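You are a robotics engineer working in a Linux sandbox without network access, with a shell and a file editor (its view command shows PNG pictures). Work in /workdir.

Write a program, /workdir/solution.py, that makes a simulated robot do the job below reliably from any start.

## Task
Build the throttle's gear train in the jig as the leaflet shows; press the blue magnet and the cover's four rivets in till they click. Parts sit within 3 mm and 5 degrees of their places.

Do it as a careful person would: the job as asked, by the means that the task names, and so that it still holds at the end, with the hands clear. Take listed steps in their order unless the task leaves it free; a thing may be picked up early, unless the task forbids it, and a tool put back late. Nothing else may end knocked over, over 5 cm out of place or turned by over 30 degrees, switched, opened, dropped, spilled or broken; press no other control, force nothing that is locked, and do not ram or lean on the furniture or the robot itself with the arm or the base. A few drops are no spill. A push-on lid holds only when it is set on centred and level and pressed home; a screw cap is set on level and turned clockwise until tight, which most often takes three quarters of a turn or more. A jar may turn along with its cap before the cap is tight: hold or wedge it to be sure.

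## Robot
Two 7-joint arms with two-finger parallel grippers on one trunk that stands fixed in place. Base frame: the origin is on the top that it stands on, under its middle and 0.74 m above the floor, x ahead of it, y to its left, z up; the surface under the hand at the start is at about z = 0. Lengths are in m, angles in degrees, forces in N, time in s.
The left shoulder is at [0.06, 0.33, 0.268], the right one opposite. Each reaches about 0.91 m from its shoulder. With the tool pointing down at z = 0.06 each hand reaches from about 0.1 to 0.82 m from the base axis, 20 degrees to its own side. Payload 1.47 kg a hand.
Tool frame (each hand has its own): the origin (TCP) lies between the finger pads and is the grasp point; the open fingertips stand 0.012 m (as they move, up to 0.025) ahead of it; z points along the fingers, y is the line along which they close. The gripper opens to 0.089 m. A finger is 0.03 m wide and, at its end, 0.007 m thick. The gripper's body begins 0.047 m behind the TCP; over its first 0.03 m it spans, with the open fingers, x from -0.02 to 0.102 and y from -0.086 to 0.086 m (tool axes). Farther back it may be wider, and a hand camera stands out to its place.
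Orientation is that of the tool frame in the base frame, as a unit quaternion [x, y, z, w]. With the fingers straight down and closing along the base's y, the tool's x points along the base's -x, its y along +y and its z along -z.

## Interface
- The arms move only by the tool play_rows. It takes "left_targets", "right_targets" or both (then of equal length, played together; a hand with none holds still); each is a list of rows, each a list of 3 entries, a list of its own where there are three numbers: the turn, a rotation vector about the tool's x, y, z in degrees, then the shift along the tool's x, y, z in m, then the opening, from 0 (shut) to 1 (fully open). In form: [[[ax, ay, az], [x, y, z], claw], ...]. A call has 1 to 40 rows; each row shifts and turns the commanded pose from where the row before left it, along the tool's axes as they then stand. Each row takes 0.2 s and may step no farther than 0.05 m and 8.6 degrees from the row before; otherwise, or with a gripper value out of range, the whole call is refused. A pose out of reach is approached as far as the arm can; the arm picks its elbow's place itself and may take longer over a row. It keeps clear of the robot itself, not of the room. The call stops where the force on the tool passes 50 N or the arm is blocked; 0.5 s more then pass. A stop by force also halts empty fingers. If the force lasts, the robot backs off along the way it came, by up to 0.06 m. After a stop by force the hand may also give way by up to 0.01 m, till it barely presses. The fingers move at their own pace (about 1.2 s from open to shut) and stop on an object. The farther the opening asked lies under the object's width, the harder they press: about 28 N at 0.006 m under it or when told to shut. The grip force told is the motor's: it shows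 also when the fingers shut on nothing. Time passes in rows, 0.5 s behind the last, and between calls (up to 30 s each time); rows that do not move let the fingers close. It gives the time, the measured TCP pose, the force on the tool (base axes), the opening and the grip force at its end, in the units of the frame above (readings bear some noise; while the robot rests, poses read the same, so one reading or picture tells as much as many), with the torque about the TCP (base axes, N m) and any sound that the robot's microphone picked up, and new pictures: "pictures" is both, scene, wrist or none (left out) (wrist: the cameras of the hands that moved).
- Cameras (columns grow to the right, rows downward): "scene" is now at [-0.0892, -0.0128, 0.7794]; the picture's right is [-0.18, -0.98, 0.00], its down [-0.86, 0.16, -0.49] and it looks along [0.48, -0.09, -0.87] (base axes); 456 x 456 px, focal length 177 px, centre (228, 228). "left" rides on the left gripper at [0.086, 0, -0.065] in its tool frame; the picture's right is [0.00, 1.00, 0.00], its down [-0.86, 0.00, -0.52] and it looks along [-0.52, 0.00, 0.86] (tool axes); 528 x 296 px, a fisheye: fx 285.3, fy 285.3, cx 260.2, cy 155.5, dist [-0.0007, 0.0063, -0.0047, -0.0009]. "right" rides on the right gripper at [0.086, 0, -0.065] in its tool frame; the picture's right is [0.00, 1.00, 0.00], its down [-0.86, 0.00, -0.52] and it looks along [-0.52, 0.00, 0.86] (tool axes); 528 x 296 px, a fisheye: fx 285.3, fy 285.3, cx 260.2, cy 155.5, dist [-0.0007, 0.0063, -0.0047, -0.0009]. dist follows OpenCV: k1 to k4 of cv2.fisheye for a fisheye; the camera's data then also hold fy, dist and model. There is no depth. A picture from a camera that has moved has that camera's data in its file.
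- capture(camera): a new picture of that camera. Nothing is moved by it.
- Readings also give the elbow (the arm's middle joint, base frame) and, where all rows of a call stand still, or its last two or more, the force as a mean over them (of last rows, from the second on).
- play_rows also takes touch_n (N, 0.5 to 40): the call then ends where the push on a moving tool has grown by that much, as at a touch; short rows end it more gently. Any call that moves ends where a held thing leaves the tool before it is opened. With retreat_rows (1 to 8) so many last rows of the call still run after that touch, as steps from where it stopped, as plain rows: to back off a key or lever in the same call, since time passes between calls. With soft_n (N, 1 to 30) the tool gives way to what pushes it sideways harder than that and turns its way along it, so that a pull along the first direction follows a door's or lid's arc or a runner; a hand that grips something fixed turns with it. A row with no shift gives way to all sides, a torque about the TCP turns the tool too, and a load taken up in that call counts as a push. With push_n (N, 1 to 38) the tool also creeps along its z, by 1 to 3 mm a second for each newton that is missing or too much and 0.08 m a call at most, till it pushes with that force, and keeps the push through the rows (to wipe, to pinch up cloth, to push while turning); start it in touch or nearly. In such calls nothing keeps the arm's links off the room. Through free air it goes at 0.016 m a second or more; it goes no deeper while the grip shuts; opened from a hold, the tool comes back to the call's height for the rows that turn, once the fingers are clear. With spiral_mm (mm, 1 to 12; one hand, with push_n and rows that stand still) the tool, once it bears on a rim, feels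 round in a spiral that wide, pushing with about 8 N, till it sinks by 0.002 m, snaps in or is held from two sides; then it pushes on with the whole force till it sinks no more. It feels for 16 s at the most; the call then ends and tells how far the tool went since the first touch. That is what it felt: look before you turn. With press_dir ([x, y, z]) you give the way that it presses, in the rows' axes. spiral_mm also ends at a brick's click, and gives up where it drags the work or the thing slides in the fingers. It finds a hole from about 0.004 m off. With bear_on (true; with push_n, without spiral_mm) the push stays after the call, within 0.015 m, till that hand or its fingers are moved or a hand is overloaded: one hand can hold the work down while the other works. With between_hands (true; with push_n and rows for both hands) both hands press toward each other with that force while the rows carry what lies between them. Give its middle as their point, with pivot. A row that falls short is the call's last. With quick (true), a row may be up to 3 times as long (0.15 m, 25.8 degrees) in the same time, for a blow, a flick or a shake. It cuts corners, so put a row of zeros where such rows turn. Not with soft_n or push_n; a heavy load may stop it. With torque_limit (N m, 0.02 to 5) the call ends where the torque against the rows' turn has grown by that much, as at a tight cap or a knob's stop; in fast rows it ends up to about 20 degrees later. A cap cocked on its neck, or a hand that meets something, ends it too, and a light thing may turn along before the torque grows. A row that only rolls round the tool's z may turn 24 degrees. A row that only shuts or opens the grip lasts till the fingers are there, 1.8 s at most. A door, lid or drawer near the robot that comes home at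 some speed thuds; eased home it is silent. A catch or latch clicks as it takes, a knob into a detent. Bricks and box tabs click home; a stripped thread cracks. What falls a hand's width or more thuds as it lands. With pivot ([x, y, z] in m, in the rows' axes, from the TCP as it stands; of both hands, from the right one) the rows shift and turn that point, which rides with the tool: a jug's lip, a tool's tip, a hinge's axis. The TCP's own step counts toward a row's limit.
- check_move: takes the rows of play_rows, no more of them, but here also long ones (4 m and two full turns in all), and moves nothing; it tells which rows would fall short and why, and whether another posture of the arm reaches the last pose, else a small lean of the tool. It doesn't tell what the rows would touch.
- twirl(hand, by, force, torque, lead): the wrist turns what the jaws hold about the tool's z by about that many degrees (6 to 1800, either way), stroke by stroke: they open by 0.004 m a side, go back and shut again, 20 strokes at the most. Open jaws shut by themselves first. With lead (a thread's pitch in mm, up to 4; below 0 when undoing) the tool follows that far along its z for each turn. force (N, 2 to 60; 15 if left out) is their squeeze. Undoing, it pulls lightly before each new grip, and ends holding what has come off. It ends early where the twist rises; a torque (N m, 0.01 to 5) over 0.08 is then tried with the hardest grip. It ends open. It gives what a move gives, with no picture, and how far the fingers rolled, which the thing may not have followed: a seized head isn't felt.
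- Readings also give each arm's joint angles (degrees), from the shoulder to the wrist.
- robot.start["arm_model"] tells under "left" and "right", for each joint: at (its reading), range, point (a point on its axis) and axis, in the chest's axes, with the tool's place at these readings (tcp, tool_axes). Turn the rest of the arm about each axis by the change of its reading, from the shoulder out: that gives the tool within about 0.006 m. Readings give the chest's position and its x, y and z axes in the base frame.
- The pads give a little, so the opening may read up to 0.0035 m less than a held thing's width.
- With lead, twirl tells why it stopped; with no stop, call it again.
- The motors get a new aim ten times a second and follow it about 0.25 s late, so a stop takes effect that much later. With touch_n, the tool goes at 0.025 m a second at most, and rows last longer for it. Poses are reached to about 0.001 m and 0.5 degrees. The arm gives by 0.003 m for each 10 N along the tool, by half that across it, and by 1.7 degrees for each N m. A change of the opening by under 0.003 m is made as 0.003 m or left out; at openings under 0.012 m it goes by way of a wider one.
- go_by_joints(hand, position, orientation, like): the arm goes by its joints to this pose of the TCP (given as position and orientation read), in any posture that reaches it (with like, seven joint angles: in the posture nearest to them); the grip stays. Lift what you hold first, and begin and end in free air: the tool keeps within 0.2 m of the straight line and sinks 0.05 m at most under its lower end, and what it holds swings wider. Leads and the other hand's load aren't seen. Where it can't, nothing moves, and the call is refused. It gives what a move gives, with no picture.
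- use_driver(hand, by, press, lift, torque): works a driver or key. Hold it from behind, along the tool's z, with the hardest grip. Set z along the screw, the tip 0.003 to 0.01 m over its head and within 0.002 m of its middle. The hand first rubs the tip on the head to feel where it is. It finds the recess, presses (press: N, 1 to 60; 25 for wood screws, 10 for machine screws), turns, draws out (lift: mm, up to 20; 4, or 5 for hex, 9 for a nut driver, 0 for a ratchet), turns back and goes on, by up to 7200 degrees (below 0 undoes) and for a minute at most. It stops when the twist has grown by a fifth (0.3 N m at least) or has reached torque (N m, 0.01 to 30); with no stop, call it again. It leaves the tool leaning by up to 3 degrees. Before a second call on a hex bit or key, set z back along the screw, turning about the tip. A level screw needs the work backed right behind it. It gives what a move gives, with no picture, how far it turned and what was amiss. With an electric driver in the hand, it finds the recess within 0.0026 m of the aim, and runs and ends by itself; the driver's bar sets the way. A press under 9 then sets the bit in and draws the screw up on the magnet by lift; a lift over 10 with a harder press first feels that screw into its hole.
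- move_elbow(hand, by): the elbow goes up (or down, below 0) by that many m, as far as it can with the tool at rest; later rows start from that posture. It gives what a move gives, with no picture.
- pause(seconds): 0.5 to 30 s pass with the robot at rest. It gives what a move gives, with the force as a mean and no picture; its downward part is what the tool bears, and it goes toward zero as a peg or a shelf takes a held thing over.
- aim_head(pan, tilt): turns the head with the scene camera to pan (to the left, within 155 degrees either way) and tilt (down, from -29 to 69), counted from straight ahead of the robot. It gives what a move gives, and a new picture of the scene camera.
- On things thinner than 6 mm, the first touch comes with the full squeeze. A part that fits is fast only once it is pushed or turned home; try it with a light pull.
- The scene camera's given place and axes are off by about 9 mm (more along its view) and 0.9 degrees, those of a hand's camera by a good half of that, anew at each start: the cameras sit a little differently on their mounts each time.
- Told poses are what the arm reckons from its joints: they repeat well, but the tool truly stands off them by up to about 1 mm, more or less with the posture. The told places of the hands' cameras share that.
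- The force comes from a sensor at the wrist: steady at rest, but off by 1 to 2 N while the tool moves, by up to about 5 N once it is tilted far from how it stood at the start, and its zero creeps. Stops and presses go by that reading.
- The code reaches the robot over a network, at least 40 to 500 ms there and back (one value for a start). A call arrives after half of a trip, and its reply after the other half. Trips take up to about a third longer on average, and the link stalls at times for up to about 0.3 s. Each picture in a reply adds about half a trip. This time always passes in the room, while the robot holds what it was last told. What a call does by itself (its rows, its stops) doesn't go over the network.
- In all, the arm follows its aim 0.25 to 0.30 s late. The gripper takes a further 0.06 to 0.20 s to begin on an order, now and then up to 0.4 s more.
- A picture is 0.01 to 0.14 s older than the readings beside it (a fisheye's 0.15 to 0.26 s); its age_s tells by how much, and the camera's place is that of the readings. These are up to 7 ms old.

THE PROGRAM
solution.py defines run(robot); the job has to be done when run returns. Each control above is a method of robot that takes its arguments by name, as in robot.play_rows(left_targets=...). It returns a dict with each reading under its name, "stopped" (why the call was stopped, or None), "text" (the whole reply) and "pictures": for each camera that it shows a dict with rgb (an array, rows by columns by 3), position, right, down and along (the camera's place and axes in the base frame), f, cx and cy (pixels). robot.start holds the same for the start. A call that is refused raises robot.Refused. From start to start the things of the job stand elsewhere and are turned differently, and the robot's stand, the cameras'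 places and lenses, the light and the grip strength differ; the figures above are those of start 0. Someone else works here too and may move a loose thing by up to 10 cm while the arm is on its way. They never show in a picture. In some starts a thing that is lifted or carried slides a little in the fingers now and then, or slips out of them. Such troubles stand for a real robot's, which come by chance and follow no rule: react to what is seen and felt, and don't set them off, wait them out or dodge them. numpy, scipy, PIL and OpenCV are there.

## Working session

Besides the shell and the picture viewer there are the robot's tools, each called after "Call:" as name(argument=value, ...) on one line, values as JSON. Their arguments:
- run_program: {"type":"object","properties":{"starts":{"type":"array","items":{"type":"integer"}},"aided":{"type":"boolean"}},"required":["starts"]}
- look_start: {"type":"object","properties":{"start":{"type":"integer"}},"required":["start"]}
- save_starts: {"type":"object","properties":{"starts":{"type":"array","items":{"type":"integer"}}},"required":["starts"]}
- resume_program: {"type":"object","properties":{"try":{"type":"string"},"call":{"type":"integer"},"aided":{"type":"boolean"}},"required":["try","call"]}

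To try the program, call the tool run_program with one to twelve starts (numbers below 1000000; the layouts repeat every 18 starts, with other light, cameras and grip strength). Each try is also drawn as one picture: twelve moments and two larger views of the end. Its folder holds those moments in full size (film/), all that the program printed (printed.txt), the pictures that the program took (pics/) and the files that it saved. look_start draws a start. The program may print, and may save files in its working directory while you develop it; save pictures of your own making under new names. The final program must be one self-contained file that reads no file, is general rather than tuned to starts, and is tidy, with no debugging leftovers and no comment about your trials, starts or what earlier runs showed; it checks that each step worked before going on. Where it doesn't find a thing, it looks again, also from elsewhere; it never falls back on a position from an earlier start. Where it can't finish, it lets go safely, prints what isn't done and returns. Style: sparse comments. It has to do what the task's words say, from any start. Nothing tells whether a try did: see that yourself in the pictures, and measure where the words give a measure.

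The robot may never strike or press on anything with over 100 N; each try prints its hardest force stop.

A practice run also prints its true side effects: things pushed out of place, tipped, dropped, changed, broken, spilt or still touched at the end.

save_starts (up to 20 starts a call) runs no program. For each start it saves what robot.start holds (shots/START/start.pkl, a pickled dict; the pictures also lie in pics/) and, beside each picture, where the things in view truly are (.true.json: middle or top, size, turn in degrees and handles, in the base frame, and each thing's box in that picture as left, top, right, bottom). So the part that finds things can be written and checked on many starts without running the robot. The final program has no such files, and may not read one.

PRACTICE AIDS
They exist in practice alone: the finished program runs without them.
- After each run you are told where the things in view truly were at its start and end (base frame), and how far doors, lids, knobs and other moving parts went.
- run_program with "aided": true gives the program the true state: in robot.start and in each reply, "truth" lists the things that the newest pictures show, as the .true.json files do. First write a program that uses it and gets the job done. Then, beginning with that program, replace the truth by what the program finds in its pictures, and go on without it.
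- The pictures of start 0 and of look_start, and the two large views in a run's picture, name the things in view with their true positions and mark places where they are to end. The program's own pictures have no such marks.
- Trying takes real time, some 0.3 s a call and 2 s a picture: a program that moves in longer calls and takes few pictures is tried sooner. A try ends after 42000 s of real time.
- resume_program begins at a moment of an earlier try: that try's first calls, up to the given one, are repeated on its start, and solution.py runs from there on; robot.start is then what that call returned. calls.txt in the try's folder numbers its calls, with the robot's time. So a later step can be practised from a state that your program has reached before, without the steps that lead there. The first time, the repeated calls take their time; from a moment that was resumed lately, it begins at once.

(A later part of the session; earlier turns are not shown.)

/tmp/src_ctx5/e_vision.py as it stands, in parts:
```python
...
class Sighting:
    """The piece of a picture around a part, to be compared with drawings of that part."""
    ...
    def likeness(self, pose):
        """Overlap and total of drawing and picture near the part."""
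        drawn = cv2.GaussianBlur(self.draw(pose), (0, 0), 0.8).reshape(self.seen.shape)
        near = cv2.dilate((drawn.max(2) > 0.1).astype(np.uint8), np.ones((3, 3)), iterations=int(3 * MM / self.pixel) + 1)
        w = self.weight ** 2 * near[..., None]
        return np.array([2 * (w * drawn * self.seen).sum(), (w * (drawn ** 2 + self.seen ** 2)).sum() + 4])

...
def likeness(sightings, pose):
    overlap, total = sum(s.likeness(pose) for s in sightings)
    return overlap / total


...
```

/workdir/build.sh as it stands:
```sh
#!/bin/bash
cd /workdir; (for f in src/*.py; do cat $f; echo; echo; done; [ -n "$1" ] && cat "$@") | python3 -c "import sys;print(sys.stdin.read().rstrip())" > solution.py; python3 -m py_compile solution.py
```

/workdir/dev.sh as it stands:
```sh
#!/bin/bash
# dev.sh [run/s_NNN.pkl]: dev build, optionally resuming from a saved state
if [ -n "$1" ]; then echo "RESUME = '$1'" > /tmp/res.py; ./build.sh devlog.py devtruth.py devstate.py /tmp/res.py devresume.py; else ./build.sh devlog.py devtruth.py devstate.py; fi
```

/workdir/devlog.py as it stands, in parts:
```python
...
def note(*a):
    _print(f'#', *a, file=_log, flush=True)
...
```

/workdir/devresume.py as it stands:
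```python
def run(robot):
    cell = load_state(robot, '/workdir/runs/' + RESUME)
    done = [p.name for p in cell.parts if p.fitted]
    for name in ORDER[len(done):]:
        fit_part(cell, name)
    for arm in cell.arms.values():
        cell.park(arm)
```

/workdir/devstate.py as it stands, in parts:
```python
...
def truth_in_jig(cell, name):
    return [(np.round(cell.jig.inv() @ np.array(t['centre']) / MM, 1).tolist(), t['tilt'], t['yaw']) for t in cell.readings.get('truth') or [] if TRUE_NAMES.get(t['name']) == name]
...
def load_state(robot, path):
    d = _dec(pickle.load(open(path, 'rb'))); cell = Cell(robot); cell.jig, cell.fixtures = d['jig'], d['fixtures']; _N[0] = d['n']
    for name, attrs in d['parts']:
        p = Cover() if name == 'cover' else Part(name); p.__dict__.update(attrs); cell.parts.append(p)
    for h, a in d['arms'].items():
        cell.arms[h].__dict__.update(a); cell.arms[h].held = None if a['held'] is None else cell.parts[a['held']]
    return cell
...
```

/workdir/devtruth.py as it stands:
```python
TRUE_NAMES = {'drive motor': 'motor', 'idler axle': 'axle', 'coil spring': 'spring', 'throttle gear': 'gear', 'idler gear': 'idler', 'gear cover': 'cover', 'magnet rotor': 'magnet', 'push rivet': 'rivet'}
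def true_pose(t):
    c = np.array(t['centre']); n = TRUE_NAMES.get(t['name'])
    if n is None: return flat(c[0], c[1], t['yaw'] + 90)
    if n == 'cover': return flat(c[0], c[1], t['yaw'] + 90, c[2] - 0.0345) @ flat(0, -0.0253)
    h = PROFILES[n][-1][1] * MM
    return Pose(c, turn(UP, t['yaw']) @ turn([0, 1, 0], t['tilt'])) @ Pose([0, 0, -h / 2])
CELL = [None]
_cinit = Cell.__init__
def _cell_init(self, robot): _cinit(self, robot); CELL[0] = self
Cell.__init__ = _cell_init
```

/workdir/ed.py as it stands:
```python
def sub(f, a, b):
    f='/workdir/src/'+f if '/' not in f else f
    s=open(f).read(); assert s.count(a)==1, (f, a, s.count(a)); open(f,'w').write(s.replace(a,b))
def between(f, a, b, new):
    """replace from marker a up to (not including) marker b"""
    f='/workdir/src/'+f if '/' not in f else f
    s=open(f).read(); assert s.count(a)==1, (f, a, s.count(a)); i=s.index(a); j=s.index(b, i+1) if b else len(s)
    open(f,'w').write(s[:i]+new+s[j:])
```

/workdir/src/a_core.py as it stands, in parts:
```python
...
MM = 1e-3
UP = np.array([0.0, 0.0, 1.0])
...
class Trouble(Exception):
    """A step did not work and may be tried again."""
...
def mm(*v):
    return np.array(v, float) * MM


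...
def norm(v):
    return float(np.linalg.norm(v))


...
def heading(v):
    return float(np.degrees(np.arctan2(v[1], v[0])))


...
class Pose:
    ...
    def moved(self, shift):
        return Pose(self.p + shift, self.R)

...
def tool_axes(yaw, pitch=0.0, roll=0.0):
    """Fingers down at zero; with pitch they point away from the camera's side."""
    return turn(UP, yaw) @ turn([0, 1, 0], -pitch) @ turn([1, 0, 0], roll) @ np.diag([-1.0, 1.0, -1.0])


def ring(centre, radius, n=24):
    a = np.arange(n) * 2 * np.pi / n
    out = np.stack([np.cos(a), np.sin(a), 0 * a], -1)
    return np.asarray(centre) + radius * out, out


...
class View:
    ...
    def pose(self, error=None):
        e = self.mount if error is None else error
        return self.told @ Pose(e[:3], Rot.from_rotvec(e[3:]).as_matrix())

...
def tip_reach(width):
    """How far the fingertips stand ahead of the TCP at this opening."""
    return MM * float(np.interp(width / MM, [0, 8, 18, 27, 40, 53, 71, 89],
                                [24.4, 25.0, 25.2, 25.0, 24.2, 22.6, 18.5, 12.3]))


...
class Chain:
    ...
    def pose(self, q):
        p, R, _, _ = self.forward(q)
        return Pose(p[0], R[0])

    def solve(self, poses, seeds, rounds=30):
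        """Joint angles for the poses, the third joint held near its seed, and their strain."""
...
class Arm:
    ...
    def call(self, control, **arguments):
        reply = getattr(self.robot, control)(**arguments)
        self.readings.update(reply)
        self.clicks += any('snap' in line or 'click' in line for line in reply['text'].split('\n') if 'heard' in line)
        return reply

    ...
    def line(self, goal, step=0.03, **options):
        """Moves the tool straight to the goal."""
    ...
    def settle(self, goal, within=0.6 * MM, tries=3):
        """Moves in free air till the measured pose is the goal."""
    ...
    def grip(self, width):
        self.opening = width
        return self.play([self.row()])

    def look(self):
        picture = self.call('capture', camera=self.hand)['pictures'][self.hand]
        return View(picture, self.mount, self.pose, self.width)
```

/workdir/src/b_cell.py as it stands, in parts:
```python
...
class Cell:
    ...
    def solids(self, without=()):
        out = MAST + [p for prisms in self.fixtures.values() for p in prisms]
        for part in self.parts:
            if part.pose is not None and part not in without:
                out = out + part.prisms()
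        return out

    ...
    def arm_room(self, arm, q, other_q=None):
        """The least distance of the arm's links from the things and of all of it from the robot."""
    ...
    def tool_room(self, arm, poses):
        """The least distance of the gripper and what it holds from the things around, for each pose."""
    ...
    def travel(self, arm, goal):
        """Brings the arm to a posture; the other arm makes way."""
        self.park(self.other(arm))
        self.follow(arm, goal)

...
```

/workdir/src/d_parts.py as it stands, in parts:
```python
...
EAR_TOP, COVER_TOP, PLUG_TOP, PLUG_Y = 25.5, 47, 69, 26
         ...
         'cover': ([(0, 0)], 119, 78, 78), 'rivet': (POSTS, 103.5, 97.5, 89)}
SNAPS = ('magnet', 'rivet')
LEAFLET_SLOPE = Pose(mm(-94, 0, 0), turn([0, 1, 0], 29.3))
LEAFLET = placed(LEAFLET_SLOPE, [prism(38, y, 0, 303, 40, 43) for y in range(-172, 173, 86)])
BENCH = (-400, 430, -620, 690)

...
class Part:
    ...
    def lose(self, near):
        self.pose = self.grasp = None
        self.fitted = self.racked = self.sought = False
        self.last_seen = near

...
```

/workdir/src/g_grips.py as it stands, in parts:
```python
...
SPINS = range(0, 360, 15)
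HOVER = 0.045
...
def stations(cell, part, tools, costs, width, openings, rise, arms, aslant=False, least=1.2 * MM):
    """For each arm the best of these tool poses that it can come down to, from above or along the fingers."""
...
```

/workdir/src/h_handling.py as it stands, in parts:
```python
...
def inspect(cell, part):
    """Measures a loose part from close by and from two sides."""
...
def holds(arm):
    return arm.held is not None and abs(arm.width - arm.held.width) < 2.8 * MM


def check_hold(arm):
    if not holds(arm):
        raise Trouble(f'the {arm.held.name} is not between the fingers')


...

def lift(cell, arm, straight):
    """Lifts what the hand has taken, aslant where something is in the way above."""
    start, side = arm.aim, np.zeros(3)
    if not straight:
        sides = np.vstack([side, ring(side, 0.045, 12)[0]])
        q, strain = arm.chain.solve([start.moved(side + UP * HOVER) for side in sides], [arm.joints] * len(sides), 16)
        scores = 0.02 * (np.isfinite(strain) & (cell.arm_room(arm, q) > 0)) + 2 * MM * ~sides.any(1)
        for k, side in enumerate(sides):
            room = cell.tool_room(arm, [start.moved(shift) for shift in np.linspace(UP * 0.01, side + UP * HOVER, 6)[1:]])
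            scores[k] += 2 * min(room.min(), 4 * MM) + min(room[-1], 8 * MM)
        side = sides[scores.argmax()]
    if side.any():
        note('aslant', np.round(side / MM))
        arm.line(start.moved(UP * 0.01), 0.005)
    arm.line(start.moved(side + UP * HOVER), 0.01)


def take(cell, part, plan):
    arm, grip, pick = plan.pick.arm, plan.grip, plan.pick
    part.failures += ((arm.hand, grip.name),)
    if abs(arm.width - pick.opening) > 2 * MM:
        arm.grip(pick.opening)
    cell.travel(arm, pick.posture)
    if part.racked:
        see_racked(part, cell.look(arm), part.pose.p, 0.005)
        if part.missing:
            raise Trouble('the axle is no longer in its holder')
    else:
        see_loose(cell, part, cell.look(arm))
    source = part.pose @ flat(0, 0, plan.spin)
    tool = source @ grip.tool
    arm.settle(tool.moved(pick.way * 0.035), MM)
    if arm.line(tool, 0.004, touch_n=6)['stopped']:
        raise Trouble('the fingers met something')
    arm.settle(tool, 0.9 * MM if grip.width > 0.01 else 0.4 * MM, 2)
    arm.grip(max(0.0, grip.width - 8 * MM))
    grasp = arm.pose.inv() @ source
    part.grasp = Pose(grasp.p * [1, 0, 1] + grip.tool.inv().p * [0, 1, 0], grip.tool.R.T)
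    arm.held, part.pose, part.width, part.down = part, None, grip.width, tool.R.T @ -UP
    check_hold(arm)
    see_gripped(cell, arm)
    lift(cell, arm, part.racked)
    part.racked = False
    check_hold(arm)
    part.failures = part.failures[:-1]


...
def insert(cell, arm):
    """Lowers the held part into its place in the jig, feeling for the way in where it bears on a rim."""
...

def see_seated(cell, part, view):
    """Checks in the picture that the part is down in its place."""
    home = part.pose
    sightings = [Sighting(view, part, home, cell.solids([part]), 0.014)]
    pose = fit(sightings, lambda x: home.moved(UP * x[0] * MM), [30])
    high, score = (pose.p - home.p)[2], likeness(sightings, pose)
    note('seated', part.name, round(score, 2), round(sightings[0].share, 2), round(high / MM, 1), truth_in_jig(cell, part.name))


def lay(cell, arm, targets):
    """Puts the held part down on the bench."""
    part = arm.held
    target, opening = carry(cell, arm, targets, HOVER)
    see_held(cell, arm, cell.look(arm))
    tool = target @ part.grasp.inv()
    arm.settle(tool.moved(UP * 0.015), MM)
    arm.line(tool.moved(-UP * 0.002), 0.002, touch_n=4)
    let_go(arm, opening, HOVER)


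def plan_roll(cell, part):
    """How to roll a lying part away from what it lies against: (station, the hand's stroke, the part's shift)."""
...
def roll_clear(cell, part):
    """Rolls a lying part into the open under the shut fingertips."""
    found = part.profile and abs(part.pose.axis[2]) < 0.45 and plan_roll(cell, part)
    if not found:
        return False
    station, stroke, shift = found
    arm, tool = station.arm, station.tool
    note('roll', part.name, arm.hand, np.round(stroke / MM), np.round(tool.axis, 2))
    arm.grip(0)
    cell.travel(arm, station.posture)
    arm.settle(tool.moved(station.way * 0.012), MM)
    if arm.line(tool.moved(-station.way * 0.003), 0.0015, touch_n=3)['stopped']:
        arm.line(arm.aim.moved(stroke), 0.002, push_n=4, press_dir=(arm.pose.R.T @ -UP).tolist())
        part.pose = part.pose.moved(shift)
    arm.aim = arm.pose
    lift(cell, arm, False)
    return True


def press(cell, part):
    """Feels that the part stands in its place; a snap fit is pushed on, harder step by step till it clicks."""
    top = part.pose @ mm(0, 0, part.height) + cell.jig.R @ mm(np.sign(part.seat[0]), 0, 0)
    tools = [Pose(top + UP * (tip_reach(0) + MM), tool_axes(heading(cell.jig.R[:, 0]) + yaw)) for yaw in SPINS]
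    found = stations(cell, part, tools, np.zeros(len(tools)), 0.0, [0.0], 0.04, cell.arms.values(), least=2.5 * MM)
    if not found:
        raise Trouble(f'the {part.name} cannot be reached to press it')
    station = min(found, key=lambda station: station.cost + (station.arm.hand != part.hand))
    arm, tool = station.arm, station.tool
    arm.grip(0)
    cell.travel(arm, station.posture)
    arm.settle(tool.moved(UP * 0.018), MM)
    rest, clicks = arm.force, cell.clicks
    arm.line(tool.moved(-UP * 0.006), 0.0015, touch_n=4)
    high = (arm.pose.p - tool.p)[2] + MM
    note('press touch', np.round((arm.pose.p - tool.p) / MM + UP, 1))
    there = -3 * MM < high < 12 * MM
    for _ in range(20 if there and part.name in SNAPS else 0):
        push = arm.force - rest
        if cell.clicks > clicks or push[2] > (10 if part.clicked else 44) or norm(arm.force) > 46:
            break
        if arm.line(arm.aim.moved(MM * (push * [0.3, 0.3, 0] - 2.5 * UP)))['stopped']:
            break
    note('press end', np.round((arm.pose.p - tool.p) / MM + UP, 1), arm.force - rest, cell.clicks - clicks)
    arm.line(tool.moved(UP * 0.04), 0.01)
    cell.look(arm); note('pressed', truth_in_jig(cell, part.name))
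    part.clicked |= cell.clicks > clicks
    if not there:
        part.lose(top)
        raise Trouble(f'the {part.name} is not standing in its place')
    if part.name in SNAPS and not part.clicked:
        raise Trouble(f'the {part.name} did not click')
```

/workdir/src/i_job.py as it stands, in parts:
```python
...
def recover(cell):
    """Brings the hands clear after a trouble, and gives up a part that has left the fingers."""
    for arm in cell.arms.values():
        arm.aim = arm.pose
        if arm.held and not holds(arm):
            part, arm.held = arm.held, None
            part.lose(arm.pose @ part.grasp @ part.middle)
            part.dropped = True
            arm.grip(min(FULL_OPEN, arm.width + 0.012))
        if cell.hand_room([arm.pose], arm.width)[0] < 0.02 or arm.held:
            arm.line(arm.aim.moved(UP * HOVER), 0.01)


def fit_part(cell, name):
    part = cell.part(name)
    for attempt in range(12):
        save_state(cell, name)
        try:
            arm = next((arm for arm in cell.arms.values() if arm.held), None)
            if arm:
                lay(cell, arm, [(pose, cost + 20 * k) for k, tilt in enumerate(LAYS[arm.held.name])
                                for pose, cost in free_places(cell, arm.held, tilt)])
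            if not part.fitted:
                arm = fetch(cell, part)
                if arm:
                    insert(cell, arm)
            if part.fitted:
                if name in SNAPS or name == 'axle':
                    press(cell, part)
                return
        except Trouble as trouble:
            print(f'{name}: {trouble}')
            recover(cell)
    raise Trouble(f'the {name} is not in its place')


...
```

Call:
resume_program(try="024_start7", call=358, aided=true)

```text
start 7: the program ran to its end; ended at 847 s after 31 calls; force stops 1, the hardest at 70 N; side effects: none; picture: runs/028_start7/film.png
truly, at the start (base frame, m): drive motor middle [0.37, 0.241, 0.032], turned 112.0 degrees; idler axle middle [0.3, 0.295, 0.029], turned -90.0 degrees; coil spring middle [0.172, 0.094, 0.006], turned 149.0 degrees; throttle gear middle [0.078, 0.209, 0.008], turned -13.0 degrees; idler gear middle [0.188, 0.01, 0.014], turned -167.0 degrees; gear cover middle [0.383, -0.376, 0.035], turned -87.0 degrees; magnet rotor middle [0.114, -0.048, 0.007], turned 162.0 degrees; push rivet middle [0.187, -0.038, 0.007], turned 155.0 degrees; push rivet middle [0.348, -0.133, 0.007], turned 19.0 degrees; push rivet middle [0.343, -0.194, 0.007], turned -35.0 degrees; push rivet middle [0.422, -0.116, 0.007], turned 64.0 degrees; gear train leaflet middle [0.562, -0.029, 0.133], turned -90.0 degrees
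truly, at the end (base frame, m): gear cover middle [0.26, -0.027, 0.113], turned -90.0 degrees; push rivet middle [0.18, -0.055, 0.013], turned -155.0 degrees; push rivet middle [0.303, 0.009, 0.104], turned 16.0 degrees; push rivet middle [0.312, -0.053, 0.104], turned 45.0 degrees; push rivet middle [0.21, 0.15, 0.007], turned -89.0 degrees; gear train leaflet middle [0.562, -0.029, 0.133], turned -90.0 degrees
```

```bash
cd /workdir && cut -c1-250 runs/028_start7/log.txt | grep -v swing_to
```

```text
361 t781.9 c1 r7 l look<look<look_at<inspect   p [186.3, -23.2, 151.9] F [0.4, 0.2, 0.2] w 18.9 g None  taken
368 t796.8 c2 r20 r look<look<look_at<inspect   p [173.2, -31.3, 86.5] F [0.5, 0.5, 0.1] w 0.0 g None  taken
# inspect rivet 0.96 err [-0.3 -0.2 -0. ] tilt 90/90 yaw -115/155.0
# before [ 0.18668876 -0.0382219   0.007     ] [-4.20215751e-01 -9.07424224e-01  1.57102109e-12]
# roll rivet right [-14.   7.  -2.] [ 0.23 -0.11 -0.97]
369 t800.1 c3 r23 r grip<roll_clear<run<<module> 1  p [173.5, -31.3, 86.7] F [0.6, 0.3, 0.1] w 0.0 g 22.7  
371 t804.0 c3 r26 r line<settle<roll_clear<run 2  p [175.0, -37.9, 48.5] F [0.1, 0.2, 0.3] w 0.0 g 23.4  
372 t807.3 c3 r29 r line<roll_clear<run<<module> 11 {'touch_n': 3} p [175.1, -37.7, 35.9] F [0.3, -0.1, 1.1] w 0.0 g 22.6  stopped in row 11 (right hand): TOUCH
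373 t809.9 c3 r32 r line<roll_clear<run<<module> 8 {'push_n': 4, 'press_dir': [0.23, -0.11, 0.97]} p [160.3, -30.5, 33.8] F [-0.4, -0.2, 3.3] w 0.0 g 21.7  
374 t812.0 c3 r34 r line<lift<roll_clear<run 5  p [161.0, -31.2, 78.3] F [0.0, 0.0, 0.1] w 0.0 g 22.7  
# expected [ 0.17942937 -0.03486017  0.007     ]
376 t814.7 c4 r38 r look<look<look_at<inspect   p [167.7, -41.8, 87.2] F [0.4, 0.2, 0.4] w 0.0 g None  taken
378 t819.5 c4 r43 r look<look<look_at<inspect   p [165.0, -34.4, 86.4] F [0.0, -0.2, 0.1] w 0.0 g None  taken
# inspect rivet 0.98 err [ 0.2  0.1 -0. ] tilt 90/90 yaw -114/155.0
# after [ 0.18720405 -0.03793066  0.007     ] [-4.07700784e-01 -9.13115585e-01  1.57102109e-12]
# STATE 378 x
# room [ 0.0047271  -0.00056651 -0.00710671]
379 t822.6 c5 r46 r grip<run<<module><_run_code 1  p [165.1, -34.4, 86.5] F [0.0, -0.2, 0.1] w 0.0 g 22.6  
381 t826.5 c5 r49 r line<settle<run<<module> 2  p [175.7, -37.9, 48.8] F [0.3, 0.1, 0.4] w 0.0 g 22.6  
382 t829.7 c5 r51 r line<run<<module><_run_code 11 {'touch_n': 3} p [175.9, -37.6, 36.2] F [0.3, 0.3, 0.3] w 0.0 g 22.4  stopped in row 11 (right hand): TOUCH
383 t833.7 c5 r56 r line<run<<module><_run_code 15 {'push_n': 4, 'press_dir': [0.23, -0.11, 0.97]} p [163.1, -64.1, 31.0] F [0.5, 0.5, 0.1] w 0.0 g 22.4  
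# aslant [ 23. -39.   0.]
384 t835.3 c5 r57 r line<lift<run<<module> 3  p [163.2, -64.2, 40.8] F [0.3, 0.0, -0.1] w 0.0 g 22.5  
385 t837.6 c5 r60 r line<lift<run<<module> 6  p [175.1, -84.7, 70.1] F [0.2, 0.7, 0.0] w 0.0 g 23.3  heard: pop, pop | stopped in row 6 (right hand): the force on the tool passed its limit at 70 N (the readings are from after the stop); the commanded
# expected [ 0.17497303 -0.06532413  0.007     ]
387 t841.4 c5 r64 r look<look<look_at<inspect   p [161.1, -64.8, 86.8] F [0.2, 0.0, 0.2] w 0.0 g None  taken
389 t845.7 c6 r68 r look<look<look_at<inspect   p [167.3, -52.7, 86.0] F [0.1, 0.6, -0.2] w 0.0 g None  taken
# inspect rivet 0.95 err [ 0.1 -0.6  0. ] tilt 180/180 yaw 171/-155.0
# after [ 0.18005173 -0.05562212  0.013     ] [ 3.10413605e-12 -4.86662462e-13 -1.00000000e+00]
```

```bash
cd /workdir && cat > devone.py <<'E'
def run(robot):
    cell = load_state(robot, '/workdir/runs/024_start7/s_358.pkl')
    part = cell.part('rivet')
    def show(label, arm):
        cell.look(arm)
        note(label, [(t['centre'], t['tilt'], t['yaw']) for t in cell.readings['truth'] if t['name'] == 'push rivet' and t['centre'][2] < 0.05 and t['centre'][1] < 0.05])
    inspect(cell, part)
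    station, stroke, shift = plan_roll(cell, part)
    arm, tool = station.arm, station.tool
    note('tool', tool.p, tool.R, stroke)
    arm.grip(0)
    cell.travel(arm, station.posture)
    arm.settle(tool.moved(station.way * 0.012), MM)
    show('over', arm)
    arm.line(tool.moved(-station.way * 0.003), 0.0015, touch_n=3)
    show('touch', arm)
    for k in range(4):
        arm.line(arm.aim.moved(stroke / 4), 0.002, push_n=4, press_dir=(arm.pose.R.T @ -UP).tolist())
        show('rolled', arm)
    arm.aim = arm.pose
    for k in range(4):
        arm.line(arm.aim.moved(UP * 0.0015))
        show('up', arm)
    arm.line(arm.aim.moved(UP * 0.03))
    show('up', arm)
    arm.call('pause', seconds=3)
    show('later', arm)
E
./build.sh devlog.py devtruth.py devstate.py devone.py
```

```text
(no output)
```

Call:
resume_program(try="024_start7", call=358, aided=true)

```text
start 7: the program ran to its end; ended at 830 s after 36 calls; force stops 0; side effects: none; picture: runs/029_start7/film.png
truly, at the start (base frame, m): drive motor middle [0.37, 0.241, 0.032], turned 112.0 degrees; idler axle middle [0.3, 0.295, 0.029], turned -90.0 degrees; coil spring middle [0.172, 0.094, 0.006], turned 149.0 degrees; throttle gear middle [0.078, 0.209, 0.008], turned -13.0 degrees; idler gear middle [0.188, 0.01, 0.014], turned -167.0 degrees; gear cover middle [0.383, -0.376, 0.035], turned -87.0 degrees; magnet rotor middle [0.114, -0.048, 0.007], turned 162.0 degrees; push rivet middle [0.187, -0.038, 0.007], turned 155.0 degrees; push rivet middle [0.348, -0.133, 0.007], turned 19.0 degrees; push rivet middle [0.343, -0.194, 0.007], turned -35.0 degrees; push rivet middle [0.422, -0.116, 0.007], turned 64.0 degrees; gear train leaflet middle [0.562, -0.029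, 0.133], turned -90.0 degrees
truly, at the end (base frame, m): gear cover middle [0.26, -0.027, 0.113], turned -90.0 degrees; push rivet middle [0.181, -0.035, 0.007], turned 155.0 degrees; push rivet middle [0.303, 0.009, 0.102], turned 7.0 degrees; push rivet middle [0.312, -0.053, 0.102], turned 45.0 degrees; push rivet middle [0.21, 0.15, 0.007], turned -89.0 degrees; gear train leaflet middle [0.562, -0.029, 0.133], turned -90.0 degrees
```

```bash
cd /workdir && cut -c1-250 runs/029_start7/log.txt | grep -v "swing_to\|taken"
```

```text
# inspect rivet 0.96 err [-0.3 -0.3 -0. ] tilt 90/90 yaw -115/155.0
# tool [ 0.17487035 -0.03824352  0.03662636] [[-0.61168107  0.75566937  0.23411551]
 [ 0.7555285   0.64575495 -0.11035046]
 [-0.23456972  0.10938165 -0.96592583]] [-0.01422627  0.00670556 -0.00207055]
369 t800.1 c4 r23 r grip<run<<module><_run_code 1  p [174.4, -30.3, 86.4] F [0.5, 0.5, 0.0] w 0.0 g 22.8  
371 t803.2 c4 r26 r line<settle<run<<module> 2  p [175.8, -38.1, 48.5] F [0.5, 0.2, 0.4] w 0.0 g 22.0  
# over [([0.187, -0.038, 0.007], 90, 155.0)]
373 t807.1 c4 r30 r line<run<<module><_run_code 10 {'touch_n': 3} p [175.1, -38.1, 36.3] F [0.3, 0.3, 1.0] w 0.0 g 22.8  stopped in row 10 (right hand): TOUCH
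# touch [([0.187, -0.038, 0.007], 90, 156.0)]
375 t809.2 c4 r32 r line<run<<module><_run_code 2 {'push_n': 4, 'press_dir': [0.23, -0.11, 0.97]} p [171.4, -36.3, 35.7] F [0.3, -0.3, 3.9] w 0.0 g 22.1  
# rolled [([0.185, -0.037, 0.007], 89, 155.0)]
377 t811.2 c4 r35 r line<run<<module><_run_code 2 {'push_n': 4, 'press_dir': [0.23, -0.11, 0.97]} p [167.9, -34.5, 35.1] F [-0.1, -0.6, 3.2] w 0.0 g 21.8  
# rolled [([0.183, -0.037, 0.007], 89, 155.0)]
379 t813.3 c4 r38 r line<run<<module><_run_code 2 {'push_n': 4, 'press_dir': [0.23, -0.11, 0.97]} p [164.8, -32.6, 34.6] F [0.0, -0.5, 2.8] w 0.0 g 21.8  
# rolled [([0.182, -0.035, 0.007], 90, 155.0)]
381 t815.4 c4 r41 r line<run<<module><_run_code 2 {'push_n': 4, 'press_dir': [0.23, -0.11, 0.97]} p [160.7, -30.9, 33.9] F [0.4, 0.9, 2.9] w 0.0 g 22.6  
# rolled [([0.18, -0.034, 0.007], 90, 155.0)]
383 t817.3 c4 r44 r line<run<<module><_run_code 1  p [160.4, -31.1, 34.9] F [0.4, -0.1, 0.1] w 0.0 g 21.9  
# up [([0.181, -0.035, 0.007], 90, 155.0)]
385 t819.1 c4 r47 r line<run<<module><_run_code 1  p [160.6, -30.7, 35.9] F [0.5, 0.3, -0.1] w 0.0 g 22.4  
# up [([0.181, -0.035, 0.007], 90, 155.0)]
387 t820.9 c4 r49 r line<run<<module><_run_code 1  p [161.6, -31.0, 37.9] F [0.4, 0.3, 0.0] w 0.0 g 22.6  
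# up [([0.181, -0.035, 0.007], 90, 155.0)]
389 t822.9 c4 r51 r line<run<<module><_run_code 1  p [161.4, -31.0, 38.8] F [0.4, 0.0, -0.3] w 0.0 g 22.1  
# up [([0.181, -0.035, 0.007], 90, 155.0)]
391 t824.7 c4 r53 r line<run<<module><_run_code 1  p [161.4, -30.9, 69.8] F [0.0, 0.1, 0.4] w 0.0 g 23.2  
# up [([0.181, -0.035, 0.007], 90, 155.0)]
393 t829.4 c4 r56 r run<<module><_run_code<_run_module_as_main  {'seconds': 3} p [161.5, -31.4, 69.5] F [0.0, 0.1, 0.2] w 0.0 g 22.2  
# later [([0.181, -0.035, 0.007], 90, 155.0)]
```

```bash
cd /workdir && cat > /tmp/e2.py <<'E'
import sys; sys.path.insert(0,'/workdir')
from ed import *
sub('h_handling.py','''        part.pose = part.pose.moved(shift)
    arm.aim = arm.pose
    lift(cell, arm, False)
''','''        part.pose = part.pose.moved(shift)
    arm.aim = arm.pose
    arm.line(arm.aim.moved(UP * 0.005), 0.0004)
    lift(cell, arm)
''')
between('h_handling.py','def lift(cell, arm, straight):','def take(cell, part, plan):','''def lift(cell, arm, straight=False):
    """Lifts the hand and what it holds, aslant where something is in the way above."""
    start, sides = arm.aim, np.zeros((1, 3))
    if not straight:
        sides = np.vstack([sides, ring(sides[0], 0.045, 12)[0]])
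        q, strain = arm.chain.solve([start.moved(side + UP * HOVER) for side in sides], [arm.joints] * len(sides), 16)
        scores = 0.02 * (np.isfinite(strain) & (cell.arm_room(arm, q) > 0)) + 2 * MM * ~sides.any(1)
        for k, side in enumerate(sides):
            room = cell.tool_room(arm, [start.moved(shift) for shift in np.linspace(UP * 0.01, side + UP * HOVER, 6)[1:]])
            scores[k] += 2 * min(room.min(), 4 * MM) + min(room[-1], 8 * MM)
        sides = sides[np.argsort(-scores)[:3]]
    for side in sides:
        if side.any():
            note('aslant', np.round(side / MM))
            arm.line(start.moved(UP * 0.01), 0.005, touch_n=10)
        if not arm.line(start.moved(side + UP * HOVER), 0.005, touch_n=10)['stopped']:
            return
        check_hold(arm)
        arm.line(start.moved(UP * 0.003), 0.005, touch_n=6)
    raise Trouble('the hand is caught under something')


''')
sub('h_handling.py','''    if not holds(arm):
        raise Trouble(f'the {arm.held.name} is not between''','''    if arm.held and not holds(arm):
        raise Trouble(f'the {arm.held.name} is not between''')
E
python3 /tmp/e2.py; grep -n "slipped\|left the\|leaves" runs/023_start8/log.txt runs/023_start11/log.txt runs/024_start*/log.txt | cut -c1-330 | head
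```

```text
runs/023_start8/log.txt:56:49 t88.3 c22 r120 r swing_to<follow<travel<carry   p [250.8, 206.9, 160.5] F [-0.6, 0.0, -0.2] w 20.9 g 0.0 J[ 34  29  43  99 -22  61  30] stopped (right hand): the held thing left the tool; the commanded pose is now the measured one
runs/023_start11/log.txt:94:79 t130.6 c22 r166 l line<take<fetch<fit_part 5  p [301.0, 447.1, 106.5] F [0.1, 0.2, 0.1] w 0.0 g 21.6  stopped in row 5 (left hand): the held thing left the tool; the commanded pose is now the measured one
```

```bash
cd /workdir && grep -h "seated" runs/02[2-4]_*/log.txt | cut -c1-110 | sort -k3,3 -s | awk '{print $3,$4,$5,$6,$7,$8,$9,$10}' | awk '{a[$1]=a[$1] " | " $2 "," $3 "," $4} END{for(k in a) print k, a[k]}'
```

```text
[([1.5,  | -0.8,,84.0],,0,
[([0.7,  | 62.0,,74.0],,0, | 36.2,,95.0],,0, | 36.2,,100.0],,0, | 35.2,,95.0],,0, | 36.2,,100.0],,0,
[([-0.4,  | 35.4,,95.0],,0, | 61.7,,74.0],,0,
idler  | 0.93,0.2,1.8 | 0.95,0.2,0.4 | 0.91,0.16,21.0 | 0.95,0.2,0.6
[([0.8,  | 61.9,,74.0],,0, | -0.4,,84.0],,0, | 61.2,,74.0],,0,
[([-0.5,  | 25.4,,113.0],,0, | -0.2,,84.0],,0,
[([0.9,  | 62.2,,74.0],,0,
[([-0.6,  | 0.4,,84.0],,0, | -0.6,,98.0],,0, | -0.6,,114.0],,0, | -0.3,,84.0],,0,
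[([-8.0,  | -319.5,,7.0],,90,
[([-75.6,  | 152.6,,7.0],,90, | 152.6,,7.0],,90,
[([-0.8,  | 35.6,,95.0],,0,
motor  | 0.87,0.86,0.5 | 0.81,0.85,2.1 | 0.82,0.86,-0.1 | 0.82,0.89,0.5 | 0.73,0.85,0.5 | 0.81,0.86,0.1
axle  | 0.36,0.15,-0.3 | 0.37,0.14,20.8 | 0.39,0.14,20.5 | 0.36,0.14,-0.9 | 0.39,0.14,8.3 | 0.34,0.15,-0.4
[([42.7,  | 61.2,,104.0],,0,
[([-51.5,  | -0.5,,104.0],,0, | -0.5,,102.0],,0,
magnet  | 0.88,1.0,1.0 | 0.94,1.0,0.8 | 0.94,1.0,1.3 | 0.89,1.0,0.4
gear  | 0.98,0.98,0.4 | 0.98,0.98,-0.1 | 0.97,0.98,0.1 | 0.96,0.97,-0.1
[([0.0,  | 0.2,,84.0],,0,
[([0.1,  | 61.7,,74.0],,0, | 36.2,,95.0],,0, | 34.9,,95.0],,0,
[([1.0,  | -1.1,,84.0],,0,
[([0.2,  | 62.2,,74.0],,0, | 0.9,,84.0],,0, | -0.1,,98.0],,0, | 61.9,,74.0],,0,
[([-3.6,  | 24.1,,81.0],,90,
[([0.3,  | 0.0,,98.0],,0, | 0.0,,114.0],,0, | 35.9,,95.0],,0, | -0.8,,84.0],,0, | 0.2,,98.0],,0, | 0.2,,114.0],,0, | 1.1,,84.0],,0, | 0.1,,98.0],,0, | 0.1,,113.0],,0,
spring  | 0.84,0.84,1.0 | 0.85,0.85,1.3 | 0.85,0.84,-0.5 | 0.85,0.85,-0.1 | 0.84,0.85,-0.7 | 0.85,0.85,-1.0
[([0.4,  | 61.7,,74.0],,0, | 35.7,,95.0],,0, | -0.3,,98.0],,0, | -0.3,,113.0],,0, | 35.9,,95.0],,0, | 62.1,,74.0],,0, | 26.1,,113.0],,0,
cover  | 0.94,0.23,-0.7 | 0.94,0.24,-1.6 | 0.96,0.27,-0.9 | 0.93,0.38,-0.9
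[([1.3,  | 0.0,,84.0],,0,
[([0.5,  | -0.2,,98.0],,0, | -0.2,,113.0],,0, | 61.4,,74.0],,0, | 60.8,,74.0],,0, | 61.9,,74.0],,0, | -0.8,,98.0],,0, | -0.8,,114.0],,0,
[([-72.6,  | 15.2,,7.0],,90, | 15.2,,7.0],,90,
[([-0.2,  | 35.7,,95.0],,0, | -0.4,,98.0],,0, | -0.4,,114.0],,0,
rivet  | 0.0,0.66,-10.8 | 0.99,1.0,11.9 | 0.0,0.66,-10.6 | 0.97,1.0,1.7 | 0.86,0.82,1.6 | 0.88,0.85,1.6 | 0.84,0.84,0.9 | 0.9,0.85,1.0 | 0.0,0.81,-2.9 | 0.0,0.8,-3.7 | 0.96,1.0,9.5 | 0.84,0.8,1.2 | 0.79,0.81,1.2 | 0.91,0.88,1.5
[([1.4,  | 36.1,,100.0],,0,
[([0.6,  | 36.0,,95.0],,0, | 35.4,,100.0],,0, | 61.8,,74.0],,0, | 35.8,,95.0],,0, | 26.2,,113.0],,0, | 25.2,,113.0],,0,
[([-0.3,  | 61.4,,74.0],,0, | 61.6,,74.0],,0, | 35.6,,95.0],,0, | 61.5,,74.0],,0,
```

```bash
cd /workdir && cat > /tmp/e3.py <<'E'
import sys; sys.path.insert(0,'/workdir')
from ed import *
sub('d_parts.py',"SNAPS = ('magnet', 'rivet')\n","""SNAPS = ('magnet', 'rivet')
# Where something stands out of a fitted part's middle: the opening that clears it and the height of the face to feel.
FACES = {'spring': (25.5, 12), 'gear': (26, 7.5), 'idler': (21, 18.3), 'cover': (46, COVER_TOP)}
""")
between('h_handling.py','def see_seated(cell, part, view):','def lay(cell, arm, targets):','''def see_seated(cell, part, view):
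    """Checks in the picture that the part stands in its place, if it shows against the jig."""
    sighting = Sighting(view, part, part.pose, cell.solids([part]), 0.014)
    score = max(likeness([sighting], part.pose.moved(UP * high * MM)) for high in range(-2, 15, 2))
    note('seated', part.name, round(score, 2), round(sighting.share, 2), truth_in_jig(cell, part.name))
    if sighting.share > 0.5 and score < 0.45:
        part.lose(part.pose @ part.middle)
        raise Trouble(f'the {part.name} is not to be seen in its place')


''')
between('h_handling.py','def press(cell, part):',None,'''def press(cell, part):
    """Feels that the part is down in its place; a snap fit is pushed on, harder step by step till it clicks."""
    width, level = mm(*FACES.get(part.name, (0, part.height)))
    top = part.pose @ np.r_[part.middle[:2], level] + cell.jig.R @ mm(np.sign(part.seat[0]), 0, 0)
    tools = [Pose(top + UP * (tip_reach(width) + MM), tool_axes(heading(cell.jig.R[:, 0]) + yaw)) for yaw in SPINS]
    found = stations(cell, part, tools, np.zeros(len(tools)), width, [width], 0.04, cell.arms.values(), least=2.5 * MM)
    if not found:
        raise Trouble(f'the {part.name} cannot be reached to press it')
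    station = min(found, key=lambda station: station.cost + 2 * (station.arm.hand != part.hand))
    arm, tool = station.arm, station.tool

    def high():
        return (arm.pose.p - tool.p)[2] + MM

    arm.grip(width)
    cell.travel(arm, station.posture)
    if not arm.line(tool.moved(UP * 0.018), 0.005, touch_n=4)['stopped']:
        arm.settle(tool.moved(UP * 0.018), MM)
    rest, clicks = arm.force, cell.clicks
    arm.line(tool.moved(-UP * 0.006), 0.0015, touch_n=4)
    note('press touch', part.name, np.round((arm.pose.p - tool.p) / MM + UP, 1))
    there = -3 * MM < high() < 12 * MM
    for _ in range(20 if there and (part.name in SNAPS or high() > 1.5 * MM) else 0):
        push = arm.force - rest
        if cell.clicks > clicks or push[2] > (44 if part.name in SNAPS and not part.clicked else 10) or norm(arm.force) > 46:
            break
        if arm.line(arm.aim.moved(MM * (push * [0.3, 0.3, 0] - 2.5 * UP)))['stopped']:
            break
    proud = high()
    note('press end', np.round((arm.pose.p - tool.p) / MM + UP, 1), arm.force - rest, cell.clicks - clicks)
    arm.line(tool.moved(UP * 0.04), 0.01)
    cell.look(arm); note('pressed', truth_in_jig(cell, part.name))
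    part.clicked |= cell.clicks > clicks
    if proud < -3 * MM:
        part.lose(top)
        raise Trouble(f'the {part.name} is not in its place')
    if proud > 2.5 * MM:
        part.pose, part.fitted = part.pose.moved(UP * proud), False
        raise Trouble(f'the {part.name} stands too high')
    if part.name in SNAPS and not part.clicked:
        raise Trouble(f'the {part.name} did not click')
''')
sub('i_job.py','''                if name in SNAPS or name == 'axle':
                    press(cell, part)
                return
''','''                return press(cell, part)
''')
E
python3 /tmp/e3.py; grep -h "press touch\|press end" runs/02[2-4]_*/log.txt | cut -c1-100 | awk 'NR%2{printf "%s ",$0;next}1' | sed 's/# press//g' | head -60
```

```text
 touch [0.2 0.2 1.8]  end [-0.3 -0.1  1.1] [-2.8 -3.  44.2] 0
 touch [0.2 0.3 1.9]  end [-0.3 -0.1  1. ] [-3.3 -2.3 47.1] 0
 touch [0.3 0.2 1.7]  end [-0.2 -0.4  1.3] [-3.5 -2.7 47.3] 0
 touch [0.1 0.1 1.8]  end [-0.5  0.   0.9] [-3.3 -4.6 44.9] 0
 touch [-0.   0.1  1.9]  end [-0.4 -0.5  1.2] [-2.6 -2.8 44.1] 0
 touch [0.2 0.  1.8]  end [-0.3 -0.4  1.1] [-2.6 -3.4 44.1] 0
 touch [0.4 0.2 1.6]  end [-0.1  0.   1.2] [-3.5 -2.4 47.3] 0
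 touch [0.2 0.1 1.7]  end [-0.4 -0.6  1.1] [-3.7 -2.4 47.2] 0
 touch [-0.1  0.5  1.5]  end [0.1 0.6 0.3] [-3.6 -2.3  9.1] 1
 touch [0.4 0.4 1.4]  end [ 0.5  0.3 -0.1] [-3.  -1.2 12. ] 1
 touch [0.1 0.3 1.6]  end [-0.1  0.5  0.2] [-2.4  2.3 20.6] 1
 touch [0.  0.3 0.5]  end [-0.3 -0.3  0. ] [-3.4 -3.9 45.5] 0
 touch [0.1 0.4 0.5]  end [-0.5 -0.2  0. ] [-3.9 -4.7 45.4] 0
 touch [0.4 0.4 0.8]  end [-0.3 -0.3 -0.1] [-3.8 -5.  45.8] 0
 touch [0.  0.2 0.6]  end [-0.6 -0.5  0. ] [-2.3 -3.3 44.4] 0
 touch [0.2 0.4 0.7]  end [-0.4 -0.1  0. ] [-2.  -3.9 44.1] 0
 touch [0.1 0.1 0.6]  end [-0.6 -0.6 -0.1] [-1.9 -3.8 44.4] 0
 touch [0.5 0.6 0.6]  end [0.  0.  0.1] [-3.  -3.7 45.2] 0
 touch [0.3 0.4 0.7]  end [-0.3 -0.1  0. ] [-2.  -3.4 44.7] 0
 touch [ 0.3 -0.3  0.3]  end [-0.5 -0.1 -0.7] [-4.5  4.  45.3] 0
 touch [-0.6 -0.4 -0. ]  end [-1.1  0.2 -0.4] [-3.5  4.  47.8] 0
 touch [ 0.1 -0.6  0.2]  end [-0.5 -0.2 -0.6] [-3.6  3.  44.1] 0
 touch [-0.  -0.5 -0. ]  end [-0.8  0.  -0.5] [-3.8  2.5 44.5] 0
 touch [ 0.4 -0.4  0.1]  end [-0.4  0.3 -0.7] [-2.6  2.1 46.5] 0
 touch [ 0.2 -0.5  0.1]  end [-0.3  0.  -0.7] [-4.3  4.6 45.2] 0
 touch [ 0.1 -0.7  0.1]  end [-0.6 -0.3 -0.7] [-4.   2.3 44.7] 0
 touch [-0.1 -0.4 -0.2]  end [-0.3 -0.3 -0.5] [-4.4  4.3 45.4] 0
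 touch [0.5 0.2 1.4]  end [0.5 0.1 0.1] [-3.7 -2.1 13.4] 1
 touch [ 0.6 -0.2  0.5]  end [ 0.5 -0.3 -1. ] [-3.5  3.2 11.4] 1
 touch [0.4 0.1 0.2]  end [ 0.4  0.1 -0.1] [-2.7 -2.4 10.7] 0
 touch [0.6 0.4 1.5]  end [ 0.4  0.3 -0.3] [-3.7 -4.6 21.3] 1
 touch [0.2 0.5 1.4]  end [ 0.5  0.5 -0.2] [-2.8 -3.9 17. ] 1
 touch [ 0.2 -0.2  2.3]  end [ 0.2 -0.3  0.6] [-2.2  3.   9.6] 1
 touch [ 0.6 -0.2  1.4]  end [ 0.4 -0.1 -0.1] [-2.5 -2.5 17.6] 1
 touch [0.5 0.1 1.5]  end [-0.3 -0.1  0. ] [-2.3 -1.3 12.9] 1
 touch [0.2 0.1 1.4]  end [ 0.  -0.2 -0.2] [-2.6 -3.5 16.7] 1
 touch [ 0.2 -0.6  2. ]  end [ 0.1 -0.4  0.8] [-3.3  3.4 11.8] 1
 touch [ 0.8 -0.9  1. ]  end [ 0.8 -0.9  1. ] [-0.2  0.1  0.9] 0
 touch [ 0.2 -0.5  0.7]  end [ 0.3 -0.3  0.4] [-3.1 -3.2 13.4] 0
 touch [ 0.  -0.2 -5.2]  end [ 0.  -0.2 -5.2] [-0.1  0.1 -0.1] 0
 touch [0.  0.2 1.7]  end [0.2 0.1 0.4] [-3.4 -2.8 14.1] 1
 touch [ 0.3 -0.  -5.1]  end [ 0.3 -0.  -5.1] [-0.1  0.1  0.5] 0
 touch [ 0.5 -0.1  1.3]  end [ 0.4  0.1 -0.3] [-2.7  3.  17.1] 1
 touch [0.5 0.3 1.6]  end [ 0.2 -0.2  0.2] [-2.4 -4.8 29.1] 1
 touch [ 0.4 -0.3  1.3]  end [ 0.  -0.1  0.1] [-2.7  4.3 20.3] 1
 touch [ 0.5 -0.1 -1. ]  end [ 0.5 -0.1 -1. ] [-0.1 -0.2  0.6] 0
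 touch [ 0.5  0.5 -0.1]  end [ 0.5  0.5 -0.1] [-0.1  0.   1.1] 0
 touch [ 0.4  0.2 -0.1]  end [ 0.5  0.2 -0.3] [-4.6 -3.4 11.5] 0
 touch [ 0.1 -0.3 -0.8]  end [ 0.1 -0.3 -0.8] [-0.3  0.2  0.5] 0
 touch [0.5 0.5 1.5]  end [0.2 0.5 0. ] [-1.3 -2.8 11.7] 1
 touch [0.3 0.5 0.5]  end [ 0.3  0.5 -1.2] [-3.3  2.  18. ] 1
 touch [0.4 0.2 0.5]  end [ 0.3  0.3 -1.2] [-3.6  3.2 24.8] 1
 touch [ 0.3  0.1 -5. ]  end [ 0.3  0.1 -5. ] [-0.2  0.   0.3] 0
 touch [-0.2 -0.4 -5.3]  end [-0.2 -0.4 -5.3] [-0.3  0.2 -0.3] 0
 touch [ 0.5 -0.2  0.7]  end [ 0.7 -0.3 -0.8] [-3.4  3.3 21.5] 1
 touch [-0.1  0.1  0.7]  end [-0.2  0.3 -1. ] [-3.6  4.1 27.3] 1
 touch [ 0.2  0.3 -0.2]  end [ 0.2  0.3 -0.2] [-0.1  0.2  1.2] 0
 touch [0.2 0.5 0.4]  end [0.2 0.5 0.1] [-1.9 -2.8 13.7] 0
 touch [0.5 0.8 1.3]  end [ 0.5  0.6 -0.2] [-3.6 -3.7 17.6] 1
 touch [ 0.3 -0.1  1.4]  end [ 0.6  0.1 -0.3] [-2.8 -3.1 16.3] 1
```

```bash
cd /workdir && python3 - <<'E'
from ed import *
sub('h_handling.py',"    if proud > 2.5 * MM:\n","    if proud > 2.5 * MM and not part.clicked:\n")
E
./dev.sh
```

```text
(no output)
```

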